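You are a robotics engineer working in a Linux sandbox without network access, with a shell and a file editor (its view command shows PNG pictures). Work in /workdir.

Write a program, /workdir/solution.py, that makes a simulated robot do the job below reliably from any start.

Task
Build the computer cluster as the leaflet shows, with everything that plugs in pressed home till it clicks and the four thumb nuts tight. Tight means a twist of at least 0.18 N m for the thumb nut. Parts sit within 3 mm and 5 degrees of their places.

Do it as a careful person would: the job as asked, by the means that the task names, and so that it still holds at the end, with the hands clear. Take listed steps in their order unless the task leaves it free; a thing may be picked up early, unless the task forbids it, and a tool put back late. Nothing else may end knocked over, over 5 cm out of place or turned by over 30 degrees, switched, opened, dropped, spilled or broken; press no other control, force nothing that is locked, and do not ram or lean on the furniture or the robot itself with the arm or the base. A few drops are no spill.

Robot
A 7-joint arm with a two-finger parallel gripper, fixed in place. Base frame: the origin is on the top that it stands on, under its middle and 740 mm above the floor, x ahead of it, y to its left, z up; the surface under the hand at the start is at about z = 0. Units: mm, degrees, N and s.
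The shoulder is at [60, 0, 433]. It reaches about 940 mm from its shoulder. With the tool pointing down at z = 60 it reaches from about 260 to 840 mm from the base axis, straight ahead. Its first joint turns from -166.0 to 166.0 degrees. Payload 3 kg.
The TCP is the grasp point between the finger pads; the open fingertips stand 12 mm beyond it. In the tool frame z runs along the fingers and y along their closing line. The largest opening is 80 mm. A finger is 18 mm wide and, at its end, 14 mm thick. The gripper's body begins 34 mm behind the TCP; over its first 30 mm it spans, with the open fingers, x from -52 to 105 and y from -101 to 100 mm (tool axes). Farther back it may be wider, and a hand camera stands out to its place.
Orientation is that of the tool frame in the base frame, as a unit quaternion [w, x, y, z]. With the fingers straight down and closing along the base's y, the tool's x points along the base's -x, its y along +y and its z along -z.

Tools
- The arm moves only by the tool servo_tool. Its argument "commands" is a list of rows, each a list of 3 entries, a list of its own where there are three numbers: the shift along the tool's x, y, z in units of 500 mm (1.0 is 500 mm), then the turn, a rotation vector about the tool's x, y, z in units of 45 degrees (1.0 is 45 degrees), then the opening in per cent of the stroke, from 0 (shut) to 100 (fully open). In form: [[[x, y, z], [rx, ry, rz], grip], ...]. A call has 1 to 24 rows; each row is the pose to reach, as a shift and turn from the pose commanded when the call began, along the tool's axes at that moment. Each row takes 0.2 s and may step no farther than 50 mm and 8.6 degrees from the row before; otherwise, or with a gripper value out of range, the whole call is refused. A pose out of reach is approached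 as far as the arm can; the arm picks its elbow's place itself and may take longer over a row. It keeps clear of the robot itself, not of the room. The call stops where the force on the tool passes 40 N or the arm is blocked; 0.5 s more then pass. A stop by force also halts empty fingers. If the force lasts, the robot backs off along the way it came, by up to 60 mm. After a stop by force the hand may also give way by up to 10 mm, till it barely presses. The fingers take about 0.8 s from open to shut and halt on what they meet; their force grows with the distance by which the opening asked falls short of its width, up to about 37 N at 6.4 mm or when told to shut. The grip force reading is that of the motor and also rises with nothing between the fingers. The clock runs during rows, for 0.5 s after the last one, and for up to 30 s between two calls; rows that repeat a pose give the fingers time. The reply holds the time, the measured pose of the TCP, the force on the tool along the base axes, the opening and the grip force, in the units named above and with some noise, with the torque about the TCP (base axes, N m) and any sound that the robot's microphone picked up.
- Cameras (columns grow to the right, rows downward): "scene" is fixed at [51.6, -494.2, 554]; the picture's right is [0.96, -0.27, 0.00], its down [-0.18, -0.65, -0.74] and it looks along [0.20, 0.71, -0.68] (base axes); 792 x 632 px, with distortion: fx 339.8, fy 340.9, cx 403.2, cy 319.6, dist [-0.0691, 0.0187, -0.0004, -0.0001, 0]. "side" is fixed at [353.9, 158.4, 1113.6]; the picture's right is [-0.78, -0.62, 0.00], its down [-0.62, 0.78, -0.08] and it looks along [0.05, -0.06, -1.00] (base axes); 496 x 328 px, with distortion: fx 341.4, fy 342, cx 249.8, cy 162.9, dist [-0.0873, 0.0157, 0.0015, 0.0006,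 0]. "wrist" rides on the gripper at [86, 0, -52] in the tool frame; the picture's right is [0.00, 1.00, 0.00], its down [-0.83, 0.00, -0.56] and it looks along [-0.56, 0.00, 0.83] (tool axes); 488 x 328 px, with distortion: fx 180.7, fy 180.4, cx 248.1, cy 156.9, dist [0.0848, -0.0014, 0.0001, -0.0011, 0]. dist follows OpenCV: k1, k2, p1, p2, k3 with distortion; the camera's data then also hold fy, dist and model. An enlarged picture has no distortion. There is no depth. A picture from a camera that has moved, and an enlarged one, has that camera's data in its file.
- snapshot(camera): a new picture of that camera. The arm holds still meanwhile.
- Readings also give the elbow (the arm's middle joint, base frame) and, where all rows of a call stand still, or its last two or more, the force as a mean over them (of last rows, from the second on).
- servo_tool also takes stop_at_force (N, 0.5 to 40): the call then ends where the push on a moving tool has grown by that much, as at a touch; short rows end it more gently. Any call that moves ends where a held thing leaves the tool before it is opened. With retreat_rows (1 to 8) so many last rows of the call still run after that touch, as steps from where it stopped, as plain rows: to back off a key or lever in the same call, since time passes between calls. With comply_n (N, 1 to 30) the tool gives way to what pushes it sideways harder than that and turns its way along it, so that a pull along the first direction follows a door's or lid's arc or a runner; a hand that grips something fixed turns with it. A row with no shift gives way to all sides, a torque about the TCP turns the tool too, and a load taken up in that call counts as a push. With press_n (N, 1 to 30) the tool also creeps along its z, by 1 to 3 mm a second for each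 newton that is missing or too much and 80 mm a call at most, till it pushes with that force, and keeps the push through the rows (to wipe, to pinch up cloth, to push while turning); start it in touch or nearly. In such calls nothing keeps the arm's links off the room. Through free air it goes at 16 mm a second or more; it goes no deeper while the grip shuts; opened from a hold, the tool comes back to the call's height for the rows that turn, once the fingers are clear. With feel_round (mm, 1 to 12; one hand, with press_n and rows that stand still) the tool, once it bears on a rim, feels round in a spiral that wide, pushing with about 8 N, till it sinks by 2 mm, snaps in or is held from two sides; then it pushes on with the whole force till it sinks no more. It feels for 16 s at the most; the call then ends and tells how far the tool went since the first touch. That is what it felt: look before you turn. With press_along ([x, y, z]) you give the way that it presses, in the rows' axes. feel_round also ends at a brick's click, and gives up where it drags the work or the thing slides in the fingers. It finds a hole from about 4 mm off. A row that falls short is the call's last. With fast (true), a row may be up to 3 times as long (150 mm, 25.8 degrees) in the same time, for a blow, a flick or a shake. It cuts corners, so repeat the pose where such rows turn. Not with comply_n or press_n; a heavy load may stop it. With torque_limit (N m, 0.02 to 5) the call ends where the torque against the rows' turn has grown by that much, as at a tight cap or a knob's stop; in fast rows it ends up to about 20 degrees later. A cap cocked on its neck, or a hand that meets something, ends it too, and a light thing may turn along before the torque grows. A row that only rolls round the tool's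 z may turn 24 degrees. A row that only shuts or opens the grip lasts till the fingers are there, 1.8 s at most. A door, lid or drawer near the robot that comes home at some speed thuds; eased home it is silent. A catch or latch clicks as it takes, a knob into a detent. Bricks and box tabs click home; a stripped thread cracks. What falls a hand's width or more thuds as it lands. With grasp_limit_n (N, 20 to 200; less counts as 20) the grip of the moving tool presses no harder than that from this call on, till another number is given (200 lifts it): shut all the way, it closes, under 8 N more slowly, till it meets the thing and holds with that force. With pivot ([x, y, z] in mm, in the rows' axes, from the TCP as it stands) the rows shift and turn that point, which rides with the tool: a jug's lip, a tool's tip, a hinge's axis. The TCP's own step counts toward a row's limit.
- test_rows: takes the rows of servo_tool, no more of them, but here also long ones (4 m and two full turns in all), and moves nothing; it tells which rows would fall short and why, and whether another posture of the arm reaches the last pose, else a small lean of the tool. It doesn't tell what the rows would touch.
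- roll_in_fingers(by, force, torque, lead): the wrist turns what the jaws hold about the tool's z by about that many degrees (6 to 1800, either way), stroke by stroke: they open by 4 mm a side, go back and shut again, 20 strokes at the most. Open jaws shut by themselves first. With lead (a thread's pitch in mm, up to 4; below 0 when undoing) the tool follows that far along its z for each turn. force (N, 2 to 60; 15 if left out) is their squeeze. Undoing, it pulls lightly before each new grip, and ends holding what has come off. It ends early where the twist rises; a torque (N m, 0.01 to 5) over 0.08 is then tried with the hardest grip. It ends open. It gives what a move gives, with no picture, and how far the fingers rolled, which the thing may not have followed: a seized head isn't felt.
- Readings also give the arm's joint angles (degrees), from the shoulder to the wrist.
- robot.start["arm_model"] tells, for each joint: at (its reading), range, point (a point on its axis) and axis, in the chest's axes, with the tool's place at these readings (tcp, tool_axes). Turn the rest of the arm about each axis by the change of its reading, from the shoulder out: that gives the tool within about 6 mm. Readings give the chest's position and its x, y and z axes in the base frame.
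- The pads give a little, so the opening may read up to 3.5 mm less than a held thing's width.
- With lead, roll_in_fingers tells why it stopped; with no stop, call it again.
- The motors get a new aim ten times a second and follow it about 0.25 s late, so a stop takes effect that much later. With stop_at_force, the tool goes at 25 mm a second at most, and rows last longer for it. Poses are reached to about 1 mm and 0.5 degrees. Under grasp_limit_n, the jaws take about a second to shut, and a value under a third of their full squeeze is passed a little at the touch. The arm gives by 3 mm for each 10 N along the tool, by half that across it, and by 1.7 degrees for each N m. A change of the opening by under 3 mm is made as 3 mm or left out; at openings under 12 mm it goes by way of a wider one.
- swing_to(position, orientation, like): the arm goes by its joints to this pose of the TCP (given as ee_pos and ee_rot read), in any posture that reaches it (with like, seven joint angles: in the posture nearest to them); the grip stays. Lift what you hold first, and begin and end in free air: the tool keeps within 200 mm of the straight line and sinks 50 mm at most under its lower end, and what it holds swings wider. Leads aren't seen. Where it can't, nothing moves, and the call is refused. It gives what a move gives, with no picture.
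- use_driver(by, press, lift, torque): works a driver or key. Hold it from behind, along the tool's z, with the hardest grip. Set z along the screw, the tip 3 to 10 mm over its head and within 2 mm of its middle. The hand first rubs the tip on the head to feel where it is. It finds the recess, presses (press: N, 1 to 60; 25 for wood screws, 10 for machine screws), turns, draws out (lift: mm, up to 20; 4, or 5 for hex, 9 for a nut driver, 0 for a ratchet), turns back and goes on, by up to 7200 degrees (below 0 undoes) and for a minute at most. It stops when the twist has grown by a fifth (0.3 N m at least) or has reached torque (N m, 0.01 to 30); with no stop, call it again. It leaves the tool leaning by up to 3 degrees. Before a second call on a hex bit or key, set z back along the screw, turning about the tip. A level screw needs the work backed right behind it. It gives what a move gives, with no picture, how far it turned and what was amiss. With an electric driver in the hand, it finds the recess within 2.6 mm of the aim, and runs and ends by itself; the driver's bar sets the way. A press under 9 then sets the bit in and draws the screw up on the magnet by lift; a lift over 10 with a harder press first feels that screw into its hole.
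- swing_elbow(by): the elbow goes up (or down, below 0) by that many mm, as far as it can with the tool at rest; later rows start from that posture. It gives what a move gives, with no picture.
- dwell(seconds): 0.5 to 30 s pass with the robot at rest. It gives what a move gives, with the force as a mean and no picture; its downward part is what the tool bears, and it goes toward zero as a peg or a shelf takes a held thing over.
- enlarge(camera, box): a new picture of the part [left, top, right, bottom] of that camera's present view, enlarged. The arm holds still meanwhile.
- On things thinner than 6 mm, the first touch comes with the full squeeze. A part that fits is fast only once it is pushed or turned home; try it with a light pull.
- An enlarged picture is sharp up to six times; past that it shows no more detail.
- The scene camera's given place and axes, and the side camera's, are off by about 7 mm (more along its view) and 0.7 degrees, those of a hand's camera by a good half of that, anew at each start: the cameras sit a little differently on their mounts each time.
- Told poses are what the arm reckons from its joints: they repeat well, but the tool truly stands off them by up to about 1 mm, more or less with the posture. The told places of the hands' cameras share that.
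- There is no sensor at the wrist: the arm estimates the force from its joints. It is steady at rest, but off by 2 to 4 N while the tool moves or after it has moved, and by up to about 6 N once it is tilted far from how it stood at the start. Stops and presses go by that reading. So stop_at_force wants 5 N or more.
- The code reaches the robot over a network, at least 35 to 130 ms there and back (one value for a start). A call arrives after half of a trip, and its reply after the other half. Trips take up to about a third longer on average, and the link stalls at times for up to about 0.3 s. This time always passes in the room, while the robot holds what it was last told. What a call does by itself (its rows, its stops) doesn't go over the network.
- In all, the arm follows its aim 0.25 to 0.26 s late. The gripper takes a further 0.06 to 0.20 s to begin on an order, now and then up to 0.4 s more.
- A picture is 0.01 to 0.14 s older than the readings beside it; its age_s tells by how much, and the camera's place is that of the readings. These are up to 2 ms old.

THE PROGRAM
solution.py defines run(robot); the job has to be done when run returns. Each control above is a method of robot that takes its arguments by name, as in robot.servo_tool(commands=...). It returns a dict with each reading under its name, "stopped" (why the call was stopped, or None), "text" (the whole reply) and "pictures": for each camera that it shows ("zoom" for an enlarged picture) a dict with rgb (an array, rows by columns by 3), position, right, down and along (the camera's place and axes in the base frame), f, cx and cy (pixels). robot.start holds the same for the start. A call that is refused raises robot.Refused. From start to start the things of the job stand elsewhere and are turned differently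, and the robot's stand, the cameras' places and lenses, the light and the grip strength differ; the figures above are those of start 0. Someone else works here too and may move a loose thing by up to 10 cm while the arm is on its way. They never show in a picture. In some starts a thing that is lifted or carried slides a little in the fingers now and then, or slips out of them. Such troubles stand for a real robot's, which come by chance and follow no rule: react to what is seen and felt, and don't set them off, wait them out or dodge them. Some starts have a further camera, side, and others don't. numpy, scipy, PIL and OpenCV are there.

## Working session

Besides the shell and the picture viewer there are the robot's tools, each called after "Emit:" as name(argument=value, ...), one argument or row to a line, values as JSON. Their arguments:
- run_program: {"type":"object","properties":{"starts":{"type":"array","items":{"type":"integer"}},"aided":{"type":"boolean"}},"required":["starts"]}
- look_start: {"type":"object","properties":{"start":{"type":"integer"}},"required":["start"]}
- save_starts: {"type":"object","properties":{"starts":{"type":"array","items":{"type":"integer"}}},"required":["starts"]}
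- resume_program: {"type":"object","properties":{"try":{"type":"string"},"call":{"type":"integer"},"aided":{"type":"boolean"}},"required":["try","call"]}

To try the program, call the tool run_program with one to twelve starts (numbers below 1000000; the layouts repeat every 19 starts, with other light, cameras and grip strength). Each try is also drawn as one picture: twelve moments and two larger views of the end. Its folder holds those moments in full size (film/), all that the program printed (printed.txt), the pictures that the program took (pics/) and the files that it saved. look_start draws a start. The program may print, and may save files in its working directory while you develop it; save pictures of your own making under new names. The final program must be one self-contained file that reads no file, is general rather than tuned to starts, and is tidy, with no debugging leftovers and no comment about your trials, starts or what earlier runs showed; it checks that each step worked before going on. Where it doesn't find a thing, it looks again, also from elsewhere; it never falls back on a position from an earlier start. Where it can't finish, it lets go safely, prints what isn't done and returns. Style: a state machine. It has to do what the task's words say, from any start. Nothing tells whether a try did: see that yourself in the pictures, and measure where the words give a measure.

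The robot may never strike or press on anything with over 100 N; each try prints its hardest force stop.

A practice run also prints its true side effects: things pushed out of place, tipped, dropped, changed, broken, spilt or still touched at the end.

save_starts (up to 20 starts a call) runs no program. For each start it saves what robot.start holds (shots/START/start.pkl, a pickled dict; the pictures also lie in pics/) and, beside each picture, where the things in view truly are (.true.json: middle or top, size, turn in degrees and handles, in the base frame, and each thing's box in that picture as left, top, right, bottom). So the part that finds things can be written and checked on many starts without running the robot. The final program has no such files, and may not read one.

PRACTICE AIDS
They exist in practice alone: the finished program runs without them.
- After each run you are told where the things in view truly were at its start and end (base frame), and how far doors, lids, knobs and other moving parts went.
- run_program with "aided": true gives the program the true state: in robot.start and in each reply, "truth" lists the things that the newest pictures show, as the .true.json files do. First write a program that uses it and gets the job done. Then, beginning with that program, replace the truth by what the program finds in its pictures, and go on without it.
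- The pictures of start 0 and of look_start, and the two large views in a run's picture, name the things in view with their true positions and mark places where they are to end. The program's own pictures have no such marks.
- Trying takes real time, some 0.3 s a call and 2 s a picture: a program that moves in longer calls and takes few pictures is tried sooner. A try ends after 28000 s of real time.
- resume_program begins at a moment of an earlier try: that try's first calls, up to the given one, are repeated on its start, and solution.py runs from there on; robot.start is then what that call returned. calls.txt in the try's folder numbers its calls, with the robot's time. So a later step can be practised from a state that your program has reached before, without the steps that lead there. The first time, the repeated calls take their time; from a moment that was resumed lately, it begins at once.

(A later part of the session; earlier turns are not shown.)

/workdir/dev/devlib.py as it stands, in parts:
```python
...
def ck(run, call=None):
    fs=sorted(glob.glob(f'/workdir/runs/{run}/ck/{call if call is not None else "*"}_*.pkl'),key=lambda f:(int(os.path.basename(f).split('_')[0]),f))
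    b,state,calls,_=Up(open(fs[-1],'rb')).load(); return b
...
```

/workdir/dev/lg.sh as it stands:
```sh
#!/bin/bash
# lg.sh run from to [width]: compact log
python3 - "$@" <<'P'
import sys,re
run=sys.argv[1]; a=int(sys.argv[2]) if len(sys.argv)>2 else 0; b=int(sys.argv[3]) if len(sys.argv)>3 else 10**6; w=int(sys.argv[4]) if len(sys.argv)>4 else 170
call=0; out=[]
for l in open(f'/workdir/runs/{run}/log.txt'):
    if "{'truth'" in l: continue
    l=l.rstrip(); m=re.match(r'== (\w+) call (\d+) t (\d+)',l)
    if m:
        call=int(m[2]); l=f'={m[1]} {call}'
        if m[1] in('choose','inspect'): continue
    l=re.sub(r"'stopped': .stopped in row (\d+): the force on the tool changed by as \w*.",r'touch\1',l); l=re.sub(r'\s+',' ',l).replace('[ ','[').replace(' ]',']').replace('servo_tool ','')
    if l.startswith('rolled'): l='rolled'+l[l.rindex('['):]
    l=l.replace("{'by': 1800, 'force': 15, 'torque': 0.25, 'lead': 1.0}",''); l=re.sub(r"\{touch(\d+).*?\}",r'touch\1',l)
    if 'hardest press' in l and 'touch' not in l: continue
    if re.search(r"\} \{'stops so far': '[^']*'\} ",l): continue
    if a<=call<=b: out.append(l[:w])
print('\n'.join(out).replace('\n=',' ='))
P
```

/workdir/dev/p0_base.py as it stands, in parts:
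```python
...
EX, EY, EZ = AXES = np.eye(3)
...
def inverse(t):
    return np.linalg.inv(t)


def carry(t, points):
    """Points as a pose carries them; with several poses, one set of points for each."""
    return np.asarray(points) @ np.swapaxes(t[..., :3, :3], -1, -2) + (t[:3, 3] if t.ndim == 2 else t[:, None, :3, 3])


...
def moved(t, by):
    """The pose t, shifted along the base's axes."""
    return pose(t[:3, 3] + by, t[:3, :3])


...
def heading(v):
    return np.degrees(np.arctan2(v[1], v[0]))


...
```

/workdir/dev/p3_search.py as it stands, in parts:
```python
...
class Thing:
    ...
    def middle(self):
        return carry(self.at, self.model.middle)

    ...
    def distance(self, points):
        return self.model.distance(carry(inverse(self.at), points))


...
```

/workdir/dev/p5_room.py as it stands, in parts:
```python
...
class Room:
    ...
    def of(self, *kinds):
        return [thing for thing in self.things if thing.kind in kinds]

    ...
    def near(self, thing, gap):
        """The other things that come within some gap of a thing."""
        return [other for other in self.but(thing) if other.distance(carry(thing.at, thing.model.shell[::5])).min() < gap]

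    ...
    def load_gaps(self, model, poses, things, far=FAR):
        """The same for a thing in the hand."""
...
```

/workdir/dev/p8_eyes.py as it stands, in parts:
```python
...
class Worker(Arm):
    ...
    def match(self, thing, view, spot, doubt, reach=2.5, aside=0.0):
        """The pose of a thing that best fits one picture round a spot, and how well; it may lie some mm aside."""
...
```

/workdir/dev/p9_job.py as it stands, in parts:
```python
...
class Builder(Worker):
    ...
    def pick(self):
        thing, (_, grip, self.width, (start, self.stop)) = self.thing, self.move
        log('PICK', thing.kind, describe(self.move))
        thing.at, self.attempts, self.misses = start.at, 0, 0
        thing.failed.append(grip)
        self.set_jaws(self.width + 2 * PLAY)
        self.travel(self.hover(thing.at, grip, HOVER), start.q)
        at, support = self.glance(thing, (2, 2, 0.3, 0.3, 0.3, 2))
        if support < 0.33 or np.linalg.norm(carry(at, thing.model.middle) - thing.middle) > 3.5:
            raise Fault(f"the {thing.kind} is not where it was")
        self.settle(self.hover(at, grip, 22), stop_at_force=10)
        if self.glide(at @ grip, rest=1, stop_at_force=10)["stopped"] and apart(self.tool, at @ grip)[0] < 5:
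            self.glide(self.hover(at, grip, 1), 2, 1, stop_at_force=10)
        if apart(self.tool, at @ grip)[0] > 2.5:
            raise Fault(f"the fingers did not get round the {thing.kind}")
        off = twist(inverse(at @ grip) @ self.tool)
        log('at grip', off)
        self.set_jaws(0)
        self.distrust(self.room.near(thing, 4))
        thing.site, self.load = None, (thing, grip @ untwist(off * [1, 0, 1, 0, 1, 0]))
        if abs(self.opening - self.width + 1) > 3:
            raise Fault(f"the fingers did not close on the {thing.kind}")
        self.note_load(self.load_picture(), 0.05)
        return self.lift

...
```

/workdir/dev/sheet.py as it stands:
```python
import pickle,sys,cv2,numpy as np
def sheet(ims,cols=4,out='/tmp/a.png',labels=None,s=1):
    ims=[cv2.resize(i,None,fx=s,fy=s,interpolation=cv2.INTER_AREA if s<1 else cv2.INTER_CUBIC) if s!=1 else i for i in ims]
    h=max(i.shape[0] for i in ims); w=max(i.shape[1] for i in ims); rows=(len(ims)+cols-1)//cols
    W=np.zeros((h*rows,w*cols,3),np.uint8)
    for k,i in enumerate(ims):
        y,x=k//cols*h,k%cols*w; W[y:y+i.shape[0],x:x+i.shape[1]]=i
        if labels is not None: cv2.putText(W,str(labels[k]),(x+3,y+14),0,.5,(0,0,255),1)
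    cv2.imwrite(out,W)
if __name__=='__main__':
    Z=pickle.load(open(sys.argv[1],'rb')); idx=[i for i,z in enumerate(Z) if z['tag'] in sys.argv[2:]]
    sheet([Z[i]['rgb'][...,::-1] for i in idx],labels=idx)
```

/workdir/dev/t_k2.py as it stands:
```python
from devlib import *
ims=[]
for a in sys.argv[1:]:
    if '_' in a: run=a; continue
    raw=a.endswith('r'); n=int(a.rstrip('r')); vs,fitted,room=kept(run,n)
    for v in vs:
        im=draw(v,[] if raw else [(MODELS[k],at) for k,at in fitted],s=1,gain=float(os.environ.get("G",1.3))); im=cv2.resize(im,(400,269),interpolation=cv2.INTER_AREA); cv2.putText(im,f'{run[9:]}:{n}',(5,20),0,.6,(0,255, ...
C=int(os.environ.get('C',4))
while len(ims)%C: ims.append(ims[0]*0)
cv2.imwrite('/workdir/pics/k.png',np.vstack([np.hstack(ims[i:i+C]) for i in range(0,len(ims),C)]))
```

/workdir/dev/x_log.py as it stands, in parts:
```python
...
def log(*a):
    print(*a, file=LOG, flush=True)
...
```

View /workdir/pics/k.png

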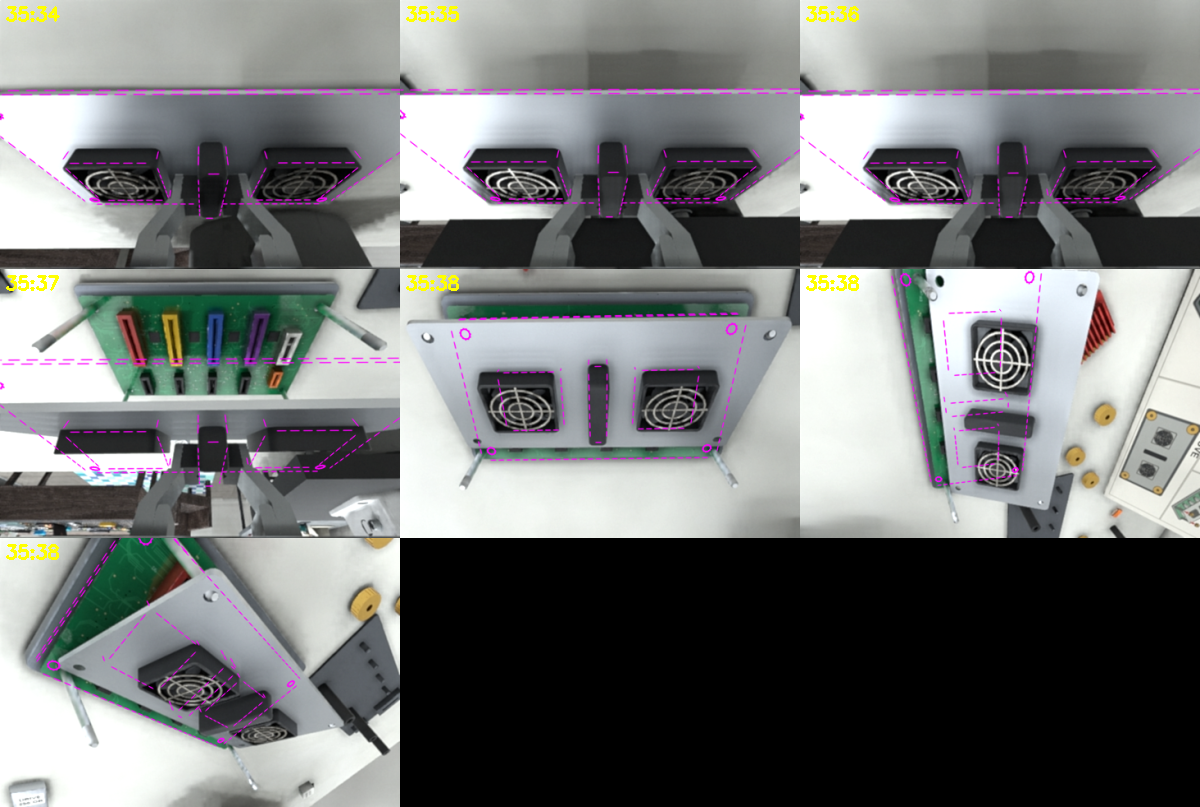

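```bash
cd /workdir/runs; python3 - <<'P'
import glob,re
for kind in ('deck','board'):
  print(kind)
  for f in sorted(glob.glob('0*/log.txt')):
    L=[l for l in open(f) if "{'truth'" not in l]
    for i,l in enumerate(L):
        if l.startswith('PICK '+kind):
            out=[]
            for m in L[i+1:i+60]:
                if m.startswith('PICK') or m.startswith('== insert') or m.startswith('== release'): break
                a=re.search(r'load %s ([\d.-]+) \[(.*?)\]'%kind,m)
                if a:
                    v=[float(x) for x in a[2].split()]
                    if 'SLID' in m: out.append(f'S{a[1]}{v}')
                if 'FAULT' in m: out.append(m.strip()[6:40])
            g=re.search(r'w(\d+) tcp\[(.*?)\] -> (\w+) (\S+°)',l)
            if out or kind=='deck': print(' ',f[:3]+f[9:-8],g and (g[1],' '.join(g[2].split()),g[3][0],g[4]),*out,end=';\n' if out else ';')
  print()
P
```

```text
deck
  01412 ('14', '0 0 19', 'g', '-0°');  0144 ('14', '0 0 19', 'g', '0°');  02112 ('14', '0 0 22', 't', '0°');  0219 ('14', '0 0 22', 't', '0°');  02312 ('14', '0 0 19', 'g', '0°');  02314 ('14', '0 0 19', 'g', '0°');  0239 ('14', '0 0 19', 'g', '0°');  02419 ('14', '0 18 20', 'g', '-5°') S0.0[-0.0, 0.0, 0.0] the deck is not in the fingers;
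  02419 ('14', '0 -7 22', 'g', '9°');  02419 ('64', '0 0 19', 'g', '0°') the board is not where it was;
  02419 ('14', '0 4 19', 'g', '0°');  02424 ('14', '0 0 19', 'g', '0°') S0.87[-0.03, 7.73, 0.4];
  02433 ('14', '0 0 19', 'g', '0°');  02434 ('14', '0 21 22', 'g', '-5°') S-0.01[-0.0, -0.0, -0.0] the arm did not get through the arm did not get through the arm did not get through the arm did not get through the arm did not get through the arm did not get through;
  02435 ('14', '0 10 20', 'g', '-5°') S0.53[-2.28, 0.9, 14.4];
  02435 ('64', '0 0 19', 'g', '0°') the board is not where it was;
  02435 ('14', '0 -7 19', 'g', '0°');  02435 ('14', '0 4 19', 'g', '0°');  02436 ('14', '0 18 20', 'g', '-5°') S0.26[0.0, 0.0, 0.0];
  02436 ('64', '0 0 19', 'g', '0°') the board is not where it was;
  02436 ('14', '0 -4 19', 'g', '0°');  02619 ('14', '0 4 24', 'g', '-15°') the deck is not in the fingers;
  02621 ('14', '0 0 19', 'g', '0°');  02632 ('14', '0 0 19', 'g', '0°');  02633 ('14', '0 0 19', 'g', '0°');  02634 ('14', '0 7 24', 'g', '-20°') S0.0[0.0, -0.0, 0.0];
  02634 ('14', '0 0 19', 'g', '0°');  02635 ('14', '0 4 23', 'g', '-10°') S0.22[-0.0, 0.0, -0.0];

board
  01110 ('13', '8 4 17', 'g', '-5°') it found no way there; nothing mov;
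  01112 ('13', '8 4 17', 'g', '-5°') it found no way there; nothing mov;
  0119 ('13', '8 4 17', 'g', '-5°') it found no way there; nothing mov;
  01410 ('13', '8 4 17', 'g', '-5°') the board is not in the fingers;
  01410 ('13', '8 4 17', 'g', '-5°') the board is not in the fingers;
  01410 ('13', '8 4 17', 'g', '-5°') the board is not in the fingers;
  0214 ('13', '8 4 16', 'g', '0°') the board is not in the fingers;
  0214 ('13', '-32 8 18', 'g', '4°') the board is not in the fingers;
  0214 ('13', '8 4 17', 'g', '5°') the board is not where it was;
  02314 ('13', '-32 8 17', 'g', '5°') S0.62[-1.07, 2.3, 2.8];
  02423 ('13', '8 8 17', 'g', '5°') the board is not in the fingers;
  02433 ('13', '-32 4 17', 'g', '5°') S0.76[-1.33, 5.71, 7.57];
  02436 ('13', '8 4 16', 'g', '0°') S0.88[0.01, 5.68, -0.6];
  02633 ('13', '-32 1 18', 'g', '10°') S0.24[0.0, -0.0, 0.0];
```

```bash
cd /workdir/dev; cat p5_room.py | sed -n 60,238p; for r in 026_start35:31[5-9] 026_start35:320 026_start19:23[2-6]; do grep -E "^${r#*:} " /workdir/runs/${r%:*}/replies.txt | sed -E "s/\{'position.*'like': \[[^]]*\]\}//" | sed -E 's/\| elbow.*//; s/\| gripper_force[^|]*//' | cut -c1-260; done
```

```text
        return WALL - self.on_table(points)[..., 1]

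    def places(self, step, margin=0):
        """Places all over the part of the table that the arm can reach."""
        places = lattice(np.arange(-50, 1000, step), np.arange(-900, 900, step), [0.0])
        x, y, _ = self.on_table(places).T
        reach = np.linalg.norm((places - self.chain.shoulder)[:, :2], axis=1)
        inside = np.minimum(TABLE[0] / 2 - np.abs(x), TABLE[1] / 2 - np.abs(y - WALL + TABLE[1] / 2))
        return places[(inside > margin) & (reach < 900) & (reach > 90)]

    def hand_gaps(self, tools, opening, things, far=FAR):
        """How near the hand comes in each pose to each thing that is not far; None stands for the wall and the robot."""
        hand, backs = hand_at(round(opening, 1)), inverse(tools)
        corners = carry(tools, hand.corners)
        balls = hand.distance(carry(backs, np.vstack([self.chain.trunk] + [thing.middle for thing in things]))).T
        trunk = balls[:Chain.TRUNK] - self.chain.radii[:Chain.TRUNK, None]
        column = np.linalg.norm((corners - self.chain.shoulder)[..., :2], axis=-1) - COLUMN
        gaps = {None: np.minimum(np.minimum(self.wall_gap(corners), column).min(1), trunk.min(0)).clip(None, FAR)}
        lo, hi = corners.min(1) - far, corners.max(1) + far
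        for thing, distances in zip(things, balls[Chain.TRUNK:]):
            rows = distances < thing.model.radius + far
            if rows.any():
                points = carry(thing.at, thing.model.shell)
                rows &= ((points.max(0) > lo) & (points.min(0) < hi)).all(1)
            if rows.any():
                points = points[((points > lo[rows].min(0)) & (points < hi[rows].max(0))).all(1)]
                gaps[thing] = np.full(len(tools), FAR)
                gaps[thing][rows] = np.minimum(hand.distance(carry(backs[rows], points)).min(1, initial=FAR),
                                               thing.distance(corners[rows]).min(1))
        return gaps

    def load_gaps(self, model, poses, things, far=FAR):
        """The same for a thing in the hand."""
        points = carry(poses, model.shell[::1 + len(model.shell) // 400])
        lo, hi = points.min(1) - far, points.max(1) + far
        gaps = {None: self.wall_gap(points).min(1).clip(None, FAR)}
        for thing in things:
            rows = ((thing.corners.max(0) > lo) & (thing.corners.min(0) < hi)).all(1)
            if rows.any():
                gaps[thing] = np.full(len(poses), FAR)
                gaps[thing][rows] = thing.distance(points[rows]).min(1).clip(None, FAR)
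                if model.radius > 100:
                    studs = carry(inverse(poses[rows]) @ thing.at, thing.model.shell[::3])
                    gaps[thing][rows] = np.minimum(gaps[thing][rows], model.distance(studs).min(1))
        return gaps

    def arm_gap(self, q):
        """How near the arm's links come to anything, in each posture."""
        balls, radii = self.chain.balls(q)[:, Chain.TRUNK:], self.chain.radii[Chain.TRUNK:]
        gap = np.minimum(balls[..., 2], self.wall_gap(balls) - 8)
        for thing in self.of("stand", "leaflet", "base"):
            gap = np.minimum(gap, thing.distance(balls))
        trunk = np.linalg.norm(balls[:, 3:, None] - self.chain.trunk, axis=-1) - self.chain.radii[:Chain.TRUNK]
        gap[:, 3:] = np.minimum(gap[:, 3:], trunk.min(-1))
        return (gap - radii).min(1)

    def allowed(self, q):
        """Which postures are unlike those that the robot has refused."""
        return (np.abs(q[:, None] - self.refused).max(-1) > 6).all(-1)

    def air(self, tools, opening, load):
        """The room all round the hand and its load (a thing and the tool's pose in its frame), in each pose."""
        things = self.but(load and load[0])
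        gaps, corners = self.hand_gaps(tools, opening, things), carry(tools, hand_at(round(opening, 1)).corners)
        gaps = [gaps.pop(None) + 17, *gaps.values(), np.minimum(corners[..., 2], self.wall_gap(corners) + 6).min(1)]
        if load:
            model, poses = load[0].model, tools @ inverse(load[1])
            gaps += [*self.load_gaps(model, poses, things).values(), lowest(poses, model.corners)]
        return np.min(gaps, axis=0)

    def headroom(self, tool, opening, load):
        """How far the tool has to rise to be in free air."""
        rises = np.arange(0, 150, 15)
        air = self.air(np.array([moved(tool, rise * EZ) for rise in rises]), opening, load)
        return rises[np.argmax(air > min(air.max() - 4, AIR))]

    def air_at(self, q, opening, load):
        return np.minimum(self.air(self.chain.tool(q), opening, load), self.arm_gap(q) + 12)

    def swing_is_free(self, a, b, least, air, opening, load):
        """Whether the arm keeps some air, straight by its joints from one posture to another; least is due at the ends."""
        corners = hand_at(STROKE).corners
        corners = np.vstack([corners, carry(inverse(load[1]), load[0].model.corners)]) if load else corners
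        length = np.linalg.norm(np.diff(carry(self.chain.tool(np.linspace(a, b, 9)), corners), axis=0), axis=2).max(1).sum()
        way = np.linspace(0, length, 3 + int(length / air))
        due = np.minimum(np.minimum(least[0] + 0.1 * way, least[1] + 0.1 * way[::-1]), air)
        return (self.air_at(np.linspace(a, b, len(way)), opening, load) >= due).all()

    def refuges(self, q):
        """Postures like this one, ever farther out in the free air."""
        tool = self.chain.tool(q)
        out = unit((tool[:3, 3] - self.chain.shoulder) * [1, 1, 0])
        goals = [moved(tool, 35 * EZ), moved(tool, 80 * EZ), moved(tool, 70 * out)]
        goals += [self.midway(tool, z) for z in (tool[2, 3] + 10, 200, 340)]
        return [*self.bent(q, goals), *self.chain.eased([q - [0, 22, 0, 0, 0, 0, 0], np.r_[heading(out), HOME[1:6], q[6]]])]

    def midway(self, tool, height):
        """The tool's pose, moved to some height and to a handy distance from the robot."""
        out = (tool[:3, 3] - self.chain.shoulder) * [1, 1, 0]
        return moved(tool, unit(out) * np.clip(np.linalg.norm(out), 380, 560) - out + (height - tool[2, 3]) * EZ)

    def bent(self, q, goals):
        return self.chain.eased(self.chain.solve(np.array(goals), np.tile(q, (len(goals), 1)), 15)[0])

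    def route(self, a, b, opening, load):
        """The postures by way of which the arm gets from a to b, or None. In a tight place less air has to do."""
        low, random = self.chain.tool(np.array([a, b]))[:, 2, 3].min(), np.random.default_rng(len(self.refused))
        between = [stop for q in np.linspace(a, b, 5)[1:-1]
                   for stop in self.bent(q, [self.midway(self.chain.tool(q), low + rise) for rise in (10, 60, 130)])]
        stops = np.array(self.refuges(a) + between + self.refuges(b))
        for air, scatter in ((AIR, 8), (14, 16), (12, 25), (8, 0)):
            good = stops[self.allowed(stops) & (self.air_at(stops, opening, load) > air)]
            way = self.way_through(np.array([a, *good, b]), air, opening, load)
            if way:
                return [q for leg in zip(way, way[1:]) for q in self.chain.legs(*leg)]
            stops = np.vstack([stops, self.chain.eased(np.repeat([a, b], 2 * scatter, 0) + random.normal(0, scatter, (4 * scatter, 7)))])
        return None

    def way_through(self, stops, air, opening, load):
        """The best free way from the first of some postures to the last, or None. A load is kept low."""
        @lru_cache(maxsize=None)
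        def free(i, k):
            return self.swing_is_free(stops[i], stops[k], least[[i, k]], air, opening, load)

        least = self.air_at(stops, opening, load) - 4
        heights = lowest(self.chain.tool(stops) @ inverse(load[1]), load[0].model.corners).clip(0) if load else 0 * stops[:, 0]
        lengths = np.linalg.norm((stops[:, None] - stops) * [1, 1, 1, 1, 0.5, 0.5, 0.2], axis=-1)
        lengths = 20 + lengths * (1 + ((heights[:, None] + heights) / 140) ** 2)
        for _ in range(300):
            onward, way = dijkstra(lengths, indices=len(stops) - 1, return_predecessors=True)[1], [0]
            while onward[way[-1]] >= 0:
                way.append(onward[way[-1]])
            blocked = next((edge for edge in zip(way, way[1:]) if not free(*edge)), None)
            if not blocked:
                return list(stops[way]) if len(way) > 1 else None
            lengths[blocked] = lengths[blocked[::-1]] = 0
        return None

    def follow(self, paths, near):
        """For each path of the tool the best posture at its start from which the arm follows it, and its cost."""
        paths = np.array(paths)
        starts, good = self.chain.postures(paths[:, 0], near)
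        shape, q, good = good.shape, starts.reshape(-1, 7), good.ravel()
        cost = self.chain.strain(q)[0] + np.abs(q - near).max(1) / 200
        good &= self.allowed(q)
        for k in range(paths.shape[1]):
            q, there = self.chain.solve(np.repeat(paths[:, k], shape[1], 0), q, 4)
            good &= there & (self.chain.margin(q) > 3) & (self.arm_gap(q) > 5)
        cost = np.where(good, cost + self.chain.strain(q)[0], np.inf).reshape(shape)
        return starts[np.arange(len(paths)), cost.argmin(1)], cost.min(1)

    def over(self, thing):
        """The loose things that lie on a thing."""
        back, found = inverse(thing.at), []
        for other in self.but(thing):
            if other.loose and thing.distance(other.middle) < other.model.radius + 20:
                points = carry(other.at, other.model.shell)
                points = points[thing.distance(points) > 1]
                above = [thing.model.hides(carry(back, points + aside), carry(back, thing.middle - 1e5 * EZ))
                         for aside in 1.5 * lattice([-1, 1], [-1, 1], [0])]
                found += [other] * int(np.all(above, axis=0).sum() > 2)
        return found

    def screens(self, thing, eye, spot):
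        """The things that may hide some of a thing, round a spot, from an eye."""
        return [other for other in self.but(thing) if other.distance(np.linspace(eye, spot, 5)).min() < 60]

    def hidden(self, points, eye, things=()):
        """Which points the leaflet, the stand, the robot's trunk or some more things hide from an eye."""
        sight = unit(eye - points)[:, None]
        way = self.chain.trunk - points[:, None]
        behind = (np.linalg.norm(np.cross(way, sight), axis=-1) < self.chain.radii[:Chain.TRUNK]) & ((way * sight).sum(-1) > 0)
        behind = behind.any(1)
        for thing in [*self.of("stand", "leaflet"), *things]:
            back = inverse(thing.at)
            behind |= thing.model.hides(carry(back, points), carry(back, eye))
        return behind


315 servo_tool {} [0. 0. 0.] time: 388.2 | ee_pos: [201.2, 80.8, 73.3] | ee_rot: [-0.002, 0.996, -0.009, -0.086] | force: [-1.6, -0.3, -3.2] | mean force: [-1.67, -0.25, -3.13] | torque: [0.04, -0.28, 0.06] | grip_width: 13.9 | joint angles: [-2.6, 31.7, 5.6, 
316 enlarge {'camera': 'wrist', 'box': [12, 16, 476, 328]}  1.11 times; it has an f, cx and cy of its own
317 servo_tool {} [ -18.     -0.26 -103.45] time: 391.0 | ee_pos: [201.3, 81.6, 178.4] | ee_rot: [-0.007, 0.997, -0.008, -0.081] | force: [0.6, 1.2, -6.4] | torque: [0.1, -0.31, 0.35] | grip_width: 13.9 | joint angles: [62.0, 11.2, -49.9, 164.3, -146.4, -20.7,
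318 swing_to   time: 393.1 | ee_pos: [282.0, 197.1, 166.2] | ee_rot: [-0.053, 0.997, 0.004, 0.051] | force: [-1.4, -0.3, -2.9] | torque: [0.07, -0.09, 0.06] | grip_width: 13.9 | joint angles: [53.9, 10.1, -30.6, 161.4, -103.6, -8.5, -52.0] 
319 swing_to   time: 394.8 | ee_pos: [337.6, 259.8, 173.7] | ee_rot: [-0.018, 0.995, -0.004, 0.099] | force: [-2.2, -1.4, -3.6] | torque: [-0.02, -0.15, 0.12] | grip_width: 13.9 | joint angles: [44.6, 9.2, -10.4, 158.6, -59.8, 3.5, -85.6] 
320 swing_to   time: 397.2 | ee_pos: [285.6, 349.9, 163.3] | ee_rot: [0.002, 0.996, 0.002, -0.089] | force: [-0.2, -1.0, -3.2] | torque: [0.12, -0.07, 0.07] | grip_width: 13.9 | joint angles: [34.5, 15.0, 19.9, 148.4, 7.6, 23.8, -133.2] 
232 enlarge {'camera': 'wrist', 'box': [12, 16, 476, 328]}  1.11 times; it has an f, cx and cy of its own
233 servo_tool {} [-19.03  -0.11 -72.54] time: 242.2 | ee_pos: [192.5, -116.2, 151.3] | ee_rot: [-0.057, 0.894, -0.429, -0.115] | force: [1.5, -1.8, -5.0] | torque: [0.16, 0.21, -0.23] | grip_width: 13.9 | joint angles: [-9.3, 24.8, -44.8, 157.6, -138.0, -25.5
234 swing_to   time: 243.8 | ee_pos: [192.5, -120.3, 184.2] | ee_rot: [-0.048, 0.896, -0.427, -0.109] | force: [0.9, -0.1, -2.7] | torque: [0.05, 0.36, -0.17] | grip_width: 13.9 | joint angles: [2.6, 19.5, -55.2, 157.5, -147.9, -29.1, -32.6] 
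235 swing_to   time: 246.1 | ee_pos: [375.2, -64.2, 160.4] | ee_rot: [0.057, -0.545, 0.835, -0.051] | force: [-0.1, -0.4, -2.1] | torque: [0.19, 0.06, -0.33] | grip_width: 13.9 | joint angles: [23.1, 18.1, -50.4, 158.9, -92.1, -16.2, 2.3] 
236 swing_to   time: 247.7 | ee_pos: [425.7, -35.9, 160.5] | ee_rot: [0.079, -0.295, 0.948, -0.083] | force: [0.1, 0.8, 0.8] | torque: [-0.15, -0.03, -0.28] | grip_width: 0.0 | joint angles: [33.8, 17.6, -48.6, 159.8, -63.7, -10.4, 17.8] 
```

```bash
cd /workdir/dev; cat devlib.py | head -60; cat > t_under.py <<'P'
from devlib import *
import re, glob, sys
for run in sorted(glob.glob('/workdir/runs/02[346]_start*')):
    run = run.split('/')[-1]
    L = [l for l in open(f'/workdir/runs/{run}/log.txt') if "{'truth'" not in l]
    for i, l in enumerate(L):
        m = re.match(r'== lift call (\d+)', l)
        if not m: continue
        try: b = ck(run, int(m[1]))
        except Exception as e: continue
        b = b[0] if isinstance(b, tuple) else b
        if not b.load: continue
        thing, grip = b.load
        poses = np.array([moved(b.tool, r * EZ) for r in range(0, 130, 10)]) @ inverse(grip)
        g = b.room.load_gaps(thing.model, poses, b.room.of('stand')); g.pop(None)
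        gap = min([x.min() for x in g.values()], default=99)
        if gap < 12:
            nxt = []
            for k in L[i+1:i+40]:
                if k.startswith('== release') or k.startswith('PICK'): break
                if 'SLID' in k or 'FAULT' in k: nxt.append(k.strip()[:40])
            print(run, m[1], thing.kind, thing.middle.round(), round(float(gap), 1), nxt[:2])
P
timeout 550 python3 t_under.py
```

```text
import os; os.environ["OPENBLAS_NUM_THREADS"]="1"
import glob,pickle,os,sys
HERE=os.path.dirname(os.path.abspath(__file__))
def log(*a): print(*a)
def keep(*a): pass
for f in sorted(glob.glob(HERE+'/p[0-9]_*.py')): exec(compile(open(f).read(),f,'exec'))
from sheet import sheet
np.set_printoptions(precision=2,suppress=True,linewidth=160)
def draw(view,items,s=2,gain=1):
    im=cv2.resize(np.clip(view.rgb[...,::-1]*float(gain),0,255).astype('u1'),None,fx=s,fy=s,interpolation=cv2.INTER_CUBIC)
    for model,at in items:
        p,t,seen,_=model.edges_from(carry(inverse(at),view.eye)); h=model.step*.3
        a=(view.project(carry(at,(p-t*h)[seen]))+.5)*s-.5; b=(view.project(carry(at,(p+t*h)[seen]))+.5)*s-.5
        for u,v in zip(a,b):
            if abs(u).max()<5000 and abs(v).max()<5000: cv2.line(im,tuple((u*16).astype(int)),tuple((v*16).astype(int)),(255,0,255),1,cv2.LINE_AA,4)
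    return im
def load_views(path):
    out=[]
    for d in pickle.load(open(path,'rb')):
        v=View.__new__(View); v.__dict__.update({k:x for k,x in d.items() if k in('rgb','f','centre','size','told','tool','opening','camera','eye','axes')}); v.hand=hand_at(round(d.get('opening',80),1)); v.known=[]; v.prepare(d.get('white'),lambda p,e: np.zeros(len(p),bool)); out.append(v)
    return out
def ortho(v,at,xr,yr,s):
    x,y=np.meshgrid(np.arange(*xr,1/s),np.arange(yr[1],yr[0],-1/s)); P=carry(at,np.stack([x,y,0*x],-1)); px=v.project(P)
    return sample(v.rgb[...,::-1].copy(),px),v.inside(px)&((P-v.eye)@v.axes[:,2]>10)
def gridlines(im,xr,yr,s,step):
    for a in range(int(np.ceil(xr[0]/step))*step,int(xr[1]),step): X=int((a-xr[0])*s); cv2.line(im,(X,0),(X,im.shape[0]),(255,160,0),1); cv2.putText(im,str(a),(X+1,11),0,.4,(0,0,255),1)
    for a in range(int(np.ceil(yr[0]/step))*step,int(yr[1]),step): Y=int((yr[1]-a)*s); cv2.line(im,(0,Y),(im.shape[1],Y),(255,160,0),1); cv2.putText(im,str(a),(1,Y-1),0,.4,(0,0,255),1)
    return im
import json,time
def run_dir(s): return sorted(d for d in glob.glob(f'/workdir/runs/0*_start{s}') if os.path.exists(d+'/fine.pkl'))[-1]
def chain_for(s): return Chain(pickle.load(open(f'/workdir/shots/{s%19}/start.pkl','rb')))
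def truth(s):
    seen={}
    for f in sorted(glob.glob(f'/workdir/shots/{s%19}/pics/*.true.json')):
        for t in json.load(open(f))['things']: seen[(t['name'],tuple(t['centre']))]=t
    K={'carrier':'board','fan':'deck'}
    for t in seen.values(): n=t['name'].replace(' computer card','').replace('plug-in ','').split()[0]; t['kind']=K.get(n,n)
    return list(seen.values())

class Up(pickle.Unpickler):
    def persistent_load(self, p):
        return MODELS[p[1]] if p[0] == 'model' else globals()[p[1]] if p[0] == 'class' else None
def ck(run, call=None):
    fs=sorted(glob.glob(f'/workdir/runs/{run}/ck/{call if call is not None else "*"}_*.pkl'),key=lambda f:(int(os.path.basename(f).split('_')[0]),f))
    b,state,calls,_=Up(open(fs[-1],'rb')).load(); return b
def mark(*a): pass
def describe(m):
    out = f'{m.cost:.1f} w{m.width:.0f} tcp{np.round(m.grip[:3,3]).astype(int)} -> {m.stops[-1].site.use}'
    for st in m.stops:
        tool = st.at @ m.grip; out += f' {np.degrees(np.arccos(-tool[2,2].clip(-1,1)))*np.sign(tool[2,0]+1e-3):.0f}° {st.at[:3,3].round()}'
    return out
def kept(run,n):
    ds,fitted,room=pickle.load(open(glob.glob(f'/workdir/runs/{run}/k/{n:04d}_*')[0],'rb')); out=[]
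    for d in ds:
        v=View.__new__(View); v.__dict__.update(d); v.hand=hand_at(round(d.get('opening',80),1)); v.known=[]; v.prepare(d.get('white'),lambda p,e: np.zeros(len(p),bool)); out.append(v)
    return out,fitted,room
def why(room,t,sites,n=10,here=True):
    ends=[[Site("here",None,guises(t))],sites]
    g=grips_of(t.kind,ends)
    for sites in ends:Traceback (most recent call last):
  File "/workdir/dev/t_under.py", line 15, in <module>
    g = b.room.load_gaps(thing.model, poses, b.room.of('stand')); g.pop(None)
  File "/workdir/dev/p5_room.py", line 95, in load_gaps
    gaps = {None: self.wall_gap(points).min(1).clip(None, FAR)}
                  ~~~~~~~~~~~~~^^^^^^^^
  File "/workdir/dev/p5_room.py", line 60, in wall_gap
    return WALL - self.on_table(points)[..., 1]
                  ~~~~~~~~~~~~~^^^^^^^^
  File "/workdir/dev/p5_room.py", line 57, in on_table
    return 0 * points if self.table is None else carry(inverse(self.table), points)
                         ^^^^^^^^^^
AttributeError: 'Room' object has no attribute 'table'
```

```bash
cd /workdir/dev; sed -i "s/        if not b.load: continue/        if not b.load: continue\n        b.room.__dict__.setdefault('table', None)/" t_under.py; timeout 550 python3 t_under.py; sed -n 1,58p p5_room.py; sed -n 60,80p devlib.py
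```

```text
023_start14 150 board [ 84. 292.   6.] -5.7 ['[9] load board 0.62 [-1.07  2.3   2.8 ] ']
023_start9 1506 deck [ 169. -254.   12.] 6.0 []
024_start19 1372 deck [ 190. -113.   12.] -15.2 ['[271] load deck 0.0 [-0.  0.  0.] 13.8 S', 'FAULT the deck is not in the fingers']
024_start24 661 blue [169. 254.   8.] 11.7 []
024_start24 1844 deck [ 146. -253.   12.] 3.5 ['[322] load deck 0.87 [-0.03  7.73  0.4 ]']
024_start25 350 board [122. 333.   6.] 11.1 []
024_start33 179 board [ 86. 292.   6.] -5.3 ['[13] load board 0.76 [-1.33  5.71  7.57]']
024_start34 1507 deck [ 186. -119.   12.] -15.8 ['[301] load deck -0.01 [-0. -0. -0.] 13.8', 'FAULT the arm did not get through']
024_start35 1766 deck [198.  81.  12.] -11.8 ['[348] load deck 0.53 [-2.28  0.9  14.4 ]', 'FAULT the deck did not go in']
024_start36 1732 deck [ 190. -144.   12.] -15.2 ['[329] load deck 0.26 [0. 0. 0.] 13.7 SLI']
026_start19 229 deck [ 190. -113.   12.] -14.7 ['FAULT the deck is not in the fingers']
026_start21 325 deck [ 216. -117.   12.] 7.5 []
026_start32 341 deck [ 151. -257.   12.] 8.5 []
026_start33 157 board [ 86. 292.   5.] -5.5 ['[8] load board 0.24 [ 0. -0.  0.] 12.6 S']
026_start34 303 deck [ 186. -120.   13.] -15.8 ['[36] load deck 0.0 [ 0. -0.  0.] 13.8 SL']
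026_start35 313 deck [198.  82.  12.] -12.0 ['[37] load deck 0.22 [-0.  0. -0.] 13.9 S']
# ----------------------------------------------------------------------------- room to move

FAR, AIR = 30.0, 22.0  # gaps that don't matter, and those that swings keep
COLUMN = 100.0  # the robot keeps its hand this far from its first axis
DOWN = pose(axes=np.diag([-1.0, 1.0, -1.0]))


def pointing(place, yaw, tilt=0.0):
    """A pose of the tool, fingers down, whose camera looks towards yaw; tilt raises its gaze."""
    return moved(turn(EZ, yaw) @ DOWN @ turn(EY, -tilt), place)


class Room:
    """The things round the robot, and the room that they leave it."""

    def __init__(self, chain):
        self.chain, self.things, self.refused = chain, [Thing("stand", UPRIGHT)], np.zeros((0, 7))
        self.table = None

    def of(self, *kinds):
        return [thing for thing in self.things if thing.kind in kinds]

    def but(self, *skipped):
        return [thing for thing in self.things if thing not in skipped]

    def near(self, thing, gap):
        """The other things that come within some gap of a thing."""
        return [other for other in self.but(thing) if other.distance(carry(thing.at, thing.model.shell[::5])).min() < gap]

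    def uppermost(self, host):
        """The last plate that was built onto a host, or the host itself."""
        plates = [plate for kind in ("deck", "board") for plate in self.of(kind) if plate.site and plate.root is host.root]
        return (plates + [host])[0]

    def shift(self, thing, at):
        """Gives a thing a new pose; what it carries or is built into goes along."""
        change = at @ inverse(thing.at)
        for other in self.things:
            if other is thing or other.root is thing.root and not (thing.site and thing.loose):
                other.at = change @ other.at

    def guess_table(self):
        """The table's frame lies about at the middle of the leaflet's lower edge, with y towards the wall."""
        at = self.of("leaflet")[0].at
        self.table = flat(*at[:2, 3], 0, heading(at[:, 0]))

    def fit_table(self, views):
        """Fits the table's outline to some pictures: first the edge at the wall, then the sides."""
        for offsets in (lattice([0], [-15, 0, 15], [0], np.linspace(-2.4, 2.4, 5)), lattice([-25, 0, 25], [0], [0], [0])):
            fits = [fit(MODELS["table"], self.table @ flat(*offset), views, (20, 20, 0.01, 0.01, 0.01, 2), 10, self.things)
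                    for offset in offsets]
            at, support = max(fits, key=lambda found: found[1])
            self.table = at if support > 0.15 else self.table
            log('table', at[:3, 3], heading(at[:, 0]), support)

    def on_table(self, points):
        return 0 * points if self.table is None else carry(inverse(self.table), points)

    for sites in ends:
        g=g.only(np.isfinite(End(room,t,sites,g,HOME,()).plain.min(0))); print('grips',len(g.costs),'fam',len(set(g.families)))
    E=[End(room,t,s,g,HOME,()) for s in ends]
    tot=g.costs+sum(e.least_costs(.3) for e in E)
    rows=np.argsort(tot); lead=rows[np.sort(np.unique(g.families[rows],return_index=True)[1])]
    for e in E: e.check_reach(lead)
    for r in lead[:n]:
        out=f'{tot[r]:.1f} w{g.widths[r]:.0f} {g.tools[r][:3,3].round()}'
        for e in E:
            p=e.cost[:,r].argmin(); gp=e.gaps(p,r); tool=e.poses[p]@g.tools[r]
            out+=f' | tilt {np.degrees(np.arccos(-tool[2,2])):.0f} eff {e.effort[p,r]:.1f} '+str({(k.kind if k else None):round(float(v),1) for k,v in gp.items() if v<3})
        print(out)
```

```bash
cd /workdir/dev; ./lg.sh 026_start21 130 200 200 | grep -v travel | head -30; grep -E "^(14[6-9]|15[0-5]) " /workdir/runs/026_start21/replies.txt | sed -E "s/\{'position.*'like': \[[^]]*\]\}//; s/'press_along': \[[^]]*\]//" | sed -E 's/\| joint.*//; s/\| gripper_force[^|]*//' | cut -c1-230; grep -E "^(1[4-7][0-9]) .*press_n" /workdir/runs/026_start32/replies.txt | sed -E "s/'press_along': \[[^]]*\]//" | sed -E 's/\| joint.*//; s/\| gripper_force[^|]*//' | cut -c1-230
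```

```text
=clear_base 137 =clear_base 137 =clear_base 137 =clear_base 137
CORNERED drive [131.93 228.19 6.27]
[3] close drive [131.58 229.28 5.47] 0.73 moved [1.09 2.67] up [1. 0.02 0. 5.41] =clear_base 145
CORNERED drive [131.58 229.28 5.28] =drag 145
DRAG drive [[0.02 -0.54 -0.84]
 [122.26 243.78 26.42]] [-63.09 90.11 0.]
[4] close board [174.43 439.42 5.85] 0.71 moved [0.12 0.15] up [0. 0. 1. 0.05]
[5] close drive [118.06 343.99 7.07] 0.71 moved [3.82 1.84] up [1. 0.01 0.01 6.98] =pick 168
PICK drive 3.3 w42 tcp[11 0 15] -> table -1° [106. 353. 7.] 0° [87. -392. 5.]
[6] glance drive 0.65 [0.03 -0.07 0.1] [-0.1 -0.06 0.]
at grip [-0.33 0.69 0.28 0.23 -0.04 -0.09]
[7] note drive 0.34 [-0. -0.03 0.03 0.01 0.12 0.01] 40.7 =lift 179
[8] load drive 0.93 [0. 0. -0.] 40.7
[9] note drive 0.63 [-1.02 -0.25 -0.01 -0.14 2.66 -0.09] 40.7 =bring 182
[10] load drive 0.81 [0.09 0.43 -0.27] 40.7 =put_down 188
 ! 190 {'stop_at_force': 6} touch5, {'name': 'spacer tube', 'centre': [327.0, 8.0, 30.0], 'size': [15.0, 15.0, 60.0], 'yaw': 8.0, 'tilt': 0, 'foot_top_z': [0.0, 60.0]}, {'name': 'spacer tube', 'centre =release 190
opened [0.51 0.33 -0.71] [0.5, -0.4, 1.0]
[11] close board [174.37 439.23 5.53] 0.7 moved [0.39 0.16] up [0. -0. 1. -0.27]
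146 servo_tool {} [0. 0. 0.] time: 160.2 | ee_pos: [131.9, 308.6, 102.0] | ee_rot: [0.34, 0.94, 0.0, 0.001] | force: [2.7, -1.0, 0.7] | mean force: [2.65, -1.05, 0.58] | torque: [0.09, 0.03, -0.1] | grip_width: 0.0 
147 swing_to   time: 162.5 | ee_pos: [122.4, 244.4, 126.5] | ee_rot: [0.211, 0.742, -0.608, 0.188] | force: [1.7, -0.2, 0.2] | torque: [0.14, 0.11, -0.1] | grip_width: 0.0 
148 servo_tool {'stop_at_force': 12} [-39.72  -6.1   63.42] time: 166.2 | ee_pos: [121.6, 243.0, 51.7] | ee_rot: [0.212, 0.742, -0.607, 0.189] | force: [2.6, 0.6, 1.2] | torque: [0.12, 0.28, -0.05] | grip_width: 0.0 
149 servo_tool {'stop_at_force': 8} [-12.5   -2.68  18.27] time: 167.6 | ee_pos: [122.7, 244.0, 28.8] | ee_rot: [0.209, 0.74, -0.611, 0.188] | force: [1.2, 0.0, 1.7] | torque: [0.16, -0.06, -0.15] | grip_width: 0.0 
150 servo_tool {'press_n': 8, } [0. 0. 0.] time: 169.8 | ee_pos: [122.4, 244.3, 26.2] | ee_rot: [0.209, 0.741, -0.61, 0.189] | force: [1.6, -2.1, 9.0] | mean force: [1.78, -1.3, 5.35] | torque: [0.21, 0.0, -0.06] | grip_width: 0.0
151 servo_tool {'press_n': 8, } [-85.96  46.77 -50.24] time: 174.9 | ee_pos: [59.1, 335.0, 16.0] | ee_rot: [0.209, 0.741, -0.61, 0.189] | force: [3.2, -0.9, 6.9] | torque: [0.2, 0.12, 0.04] | grip_width: 0.0 
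152 servo_tool {} [ 13.37   1.98 -21.03] time: 175.9 | ee_pos: [59.1, 334.0, 39.7] | ee_rot: [0.209, 0.741, -0.61, 0.187] | force: [2.7, 0.9, -0.3] | torque: [0.23, 0.01, -0.07] | grip_width: 0.0 
153 servo_tool {} [ 15.97   2.45 -25.28] time: 180.4 | ee_pos: [59.4, 334.1, 70.0] | ee_rot: [0.209, 0.741, -0.61, 0.187] | force: [2.0, 0.4, -0.5] | torque: [0.07, 0.04, -0.2] | grip_width: 0.0 
154 swing_to   time: 181.8 | ee_pos: [175.1, 439.6, 206.4] | ee_rot: [0.001, 0.707, -0.707, 0.001] | force: [1.9, -1.3, -0.4] | torque: [0.28, 0.17, -0.09] | grip_width: 0.0 
155 servo_tool {} [0. 0. 0.] time: 182.6 | ee_pos: [174.9, 439.5, 206.3] | ee_rot: [0.001, 0.707, -0.707, 0.001] | force: [1.4, -1.6, 0.2] | mean force: [1.4, -1.6, 0.12] | torque: [0.29, 0.13, -0.07] | grip_width: 0.0 
142 servo_tool {'press_n': 8, } [0. 0. 0.] time: 174.9 | ee_pos: [186.2, 71.3, 34.0] | ee_rot: [-0.18, 0.932, 0.256, -0.184] | force: [-0.8, -0.5, 6.7] | mean force: [-0.68, -0.53, 6.5] | torque: [0.19, 0.13, -0.03] | grip_width: 
143 servo_tool {'press_n': 8, } [ 32.41 -47.98  14.39] time: 177.9 | ee_pos: [186.1, 129.2, 33.8] | ee_rot: [-0.179, 0.932, 0.256, -0.184] | force: [-2.5, -4.0, 8.7] | torque: [0.16, -0.19, -0.16] | grip_width: 0.0 
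161 servo_tool {'press_n': 8, } [0. 0. 0.] time: 231.0 | ee_pos: [195.4, 173.2, 30.9] | ee_rot: [-0.418, -0.423, 0.786, -0.17] | force: [-1.1, -1.8, 8.0] | mean force: [-1.01, -1.45, 6.39] | torque: [-0.03, -0.07, -0.14] | grip_wi
162 servo_tool {'press_n': 8, } [-12.27 109.31  -0.65] time: 236.0 | ee_pos: [112.0, 244.3, 31.0] | ee_rot: [-0.416, -0.423, 0.787, -0.171] | force: [1.0, -2.8, 8.8] | torque: [0.18, -0.21, -0.03] | grip_width: 0.0 
```

```bash
cd /workdir/dev; cat topv.py | head -30; C=3 python3 t_k2.py 026_start21 3 4; python3 - <<'P'
from devlib import *
b=ck('026_start21',145)
t=b.thing; print(t.kind,t.middle,t.at[:3,:3].T)
for o in b.room.near(t,90): print(o.kind,o.middle.round(),round(heading(o.at[:,0])),round(float(o.distance(carry(t.at,t.model.shell)).min()),1))
P
```

```text
from devlib import *
def topview(room,c,R=260,S=600):
    s=S/(2*R); im=np.full((S,S,3),255,'u1'); P=lambda p:np.c_[S/2+(p[:,0]-c[0])*s,S/2-(p[:,1]-c[1])*s].astype(np.int32)
    for t in room.things:
        for so in t.model.solids:
            if so.hard: cv2.polylines(im,[cv2.convexHull(P(carry(t.at,so.corners)))],True,(0,0,0),1)
        cv2.putText(im,t.kind,tuple(P(t.middle[None])[0]),0,.45,(0,0,255),1)
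        if t.kind in PLUGS: cv2.arrowedLine(im,tuple(P(t.middle[None])[0]),tuple(P(carry(t.at,[[0,0,-20]]))[0]),(255,0,0),1)
    for b,r in zip(room.chain.trunk,room.chain.radii): cv2.circle(im,tuple(P(b[None])[0]),int(r*s),(0,160,0),1)
    return im
if __name__=='__main__':
  ims=[]
  for run,kind,p in(('024_start32','blue',(185,90)),('024_start21','drive',(131,229))):
    b=ck(run); r=b.room; t=min(r.of(kind),key=lambda t:np.linalg.norm(t.middle[:2]-p)); print(t.middle,t.at[:3,2],t.moves,len(t.failed))
    ims.append(topview(r,t.middle))
    why(r,t,free_spots(r,t,0,None),6)
  cv2.imwrite('/workdir/pics/k.png',np.hstack(ims))
drive [131.58 229.28   5.28] [[-0.   -0.    1.  ]
 [ 0.89 -0.46  0.  ]
 [ 0.46  0.89  0.  ]]
stand [-26.  45. 484.] 0 57.6
board [174. 439.   6.] -107 79.1
base [283. 150.  45.] 90 60.4
drive [118. 341.  10.] 163 62.4
```

View /workdir/pics/k.png

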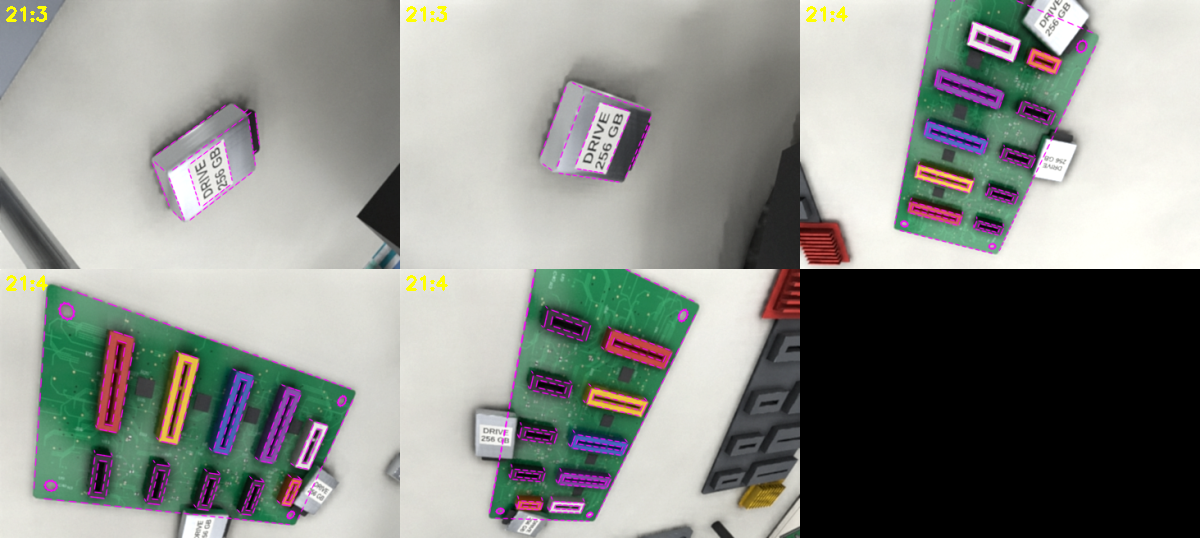

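```bash
cd /workdir/runs; for r in 023_* 024_*; do echo -n "$r picks $(grep -c '^PICK' $r/log.txt): "; grep -E "^FAULT|SLID" $r/log.txt | sed -E 's/.*load (\w+).*SLID/slid-\1/; s/FAULT the //; s/ is not in the fingers/-LOST/; s/ is not where it was/-where/; s/ did not go in/-noin/; s/arm did not get through/route/; s/fingers did not /f-/' | cut -c1-30 | sort | uniq -c | awk '{$1=$1};1' | tr '\n' ';'; echo; done; cd ../dev; ./lg.sh 024_start23 0 330 170 | grep -B14 -A12 "board is not in the fingers" | grep -v travel | head -30
```

```text
023_start1 picks 36: 1 drive-LOST;1 fuse-LOST;1 purple-where;6 route;1 slid-blue;10 slid-drive;1 slid-red;1 slid-spacer;
023_start11 picks 2: 11 board was not seen well;1 drive-where;
023_start12 picks 35: 1 deck-noin;1 drive-noin;1 power-noin;6 route;13 slid-drive;3 slid-power;
023_start14 picks 39: 1 drive-LOST;1 fuse-LOST;1 route;1 slid-board;2 slid-drive;1 slid-fuse;1 slid-purple;1 slid-red;2 slid-spacer;
023_start4 picks 10: 1 board was not seen well;1 slid-yellow;
023_start9 picks 36: 1 blue-where;1 route;1 slid-drive;1 slid-fuse;1 slid-power;2 slid-red;1 slid-spacer;
024_start19 picks 38: 1 board-where;1 deck-LOST;4 deck-noin;2 route;1 slid-deck;1 slid-drive;
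024_start21 picks 18: 
024_start22 picks 10: 2 f-close on the purple;8 red-noin;1 yellow-where;
024_start23 picks 14: 1 blue-LOST;1 board-LOST;1 red-LOST;1 slid-blue;1 yellow-LOST;5 yellow-noin;
024_start24 picks 40: 2 board-where;2 fingers met something;1 nut-LOST;1 power-LOST;1 slid-deck;4 slid-drive;2 spacer-LOST;
024_start25 picks 29: 11 drive-noin;8 slid-drive;
024_start27 picks 18: 12 drive-noin;1 slid-drive;
024_start32 picks 10: 
024_start33 picks 40: 3 board-noin;1 board-where;1 route;1 slid-board;1 slid-spacer;
024_start34 picks 38: 6 route;1 slid-deck;1 slid-drive;
024_start35 picks 41: 1 board-where;6 deck-noin;3 drive-noin;1 power-LOST;1 purple-noin;3 slid-deck;3 slid-drive;1 slid-power;1 slid-purple;
024_start36 picks 42: 2 board-where;1 drive-LOST;1 power-LOST;1 power-noin;1 red-LOST;1 slid-board;1 slid-deck;1 slid-drive;2 slid-red;1 yellow-LOST;
[11] close board [248.54 663.13 6.76] 0.76 moved [1.29 0.26] up [0. -0. 1. 0.96]
[12] close base [281.97 349.33 44.46] 0.56 moved [1.54 0.12] up [-0. 0. 1. -0.79] =pick 194
PICK board 1.9 w13 tcp[8 8 17] -> goal 5° [249. 663. 1.] 5° [282. 349. 15.]
[13] glance board 0.85 [0.63 -0.01 -0.13] [0. 0.06 0.04]
at grip [0.05 0.19 0.22 0.05 0.16 -0.03]
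[14] note board 0.66 [0. 0. 0.01 -0.02 0.12 0.01] 12.6 =lift 205
 ! 206 {} {'stopped': 'stopped in row 5: the held thing left the tool; the commande'} [0.6, -1.3, 0.5]
FAULT the board is not in the fingers =recover 206 =search_near 207
[15] hunt [('board', [248.0, 662.0, 8.0], 0.64)]
[16] close board [248.92 663.52 5.41] 0.77 moved [3.18 0.5] up [0. -0. 1. -0.39] =pick 236
PICK board 2.8 w13 tcp[8 4 16] -> goal 0° [249. 664. -0.] 0° [282. 349. 15.]
[17] glance board 0.82 [0.06 1.2 0.68] [-0.11 -0.13 -0.06]
```

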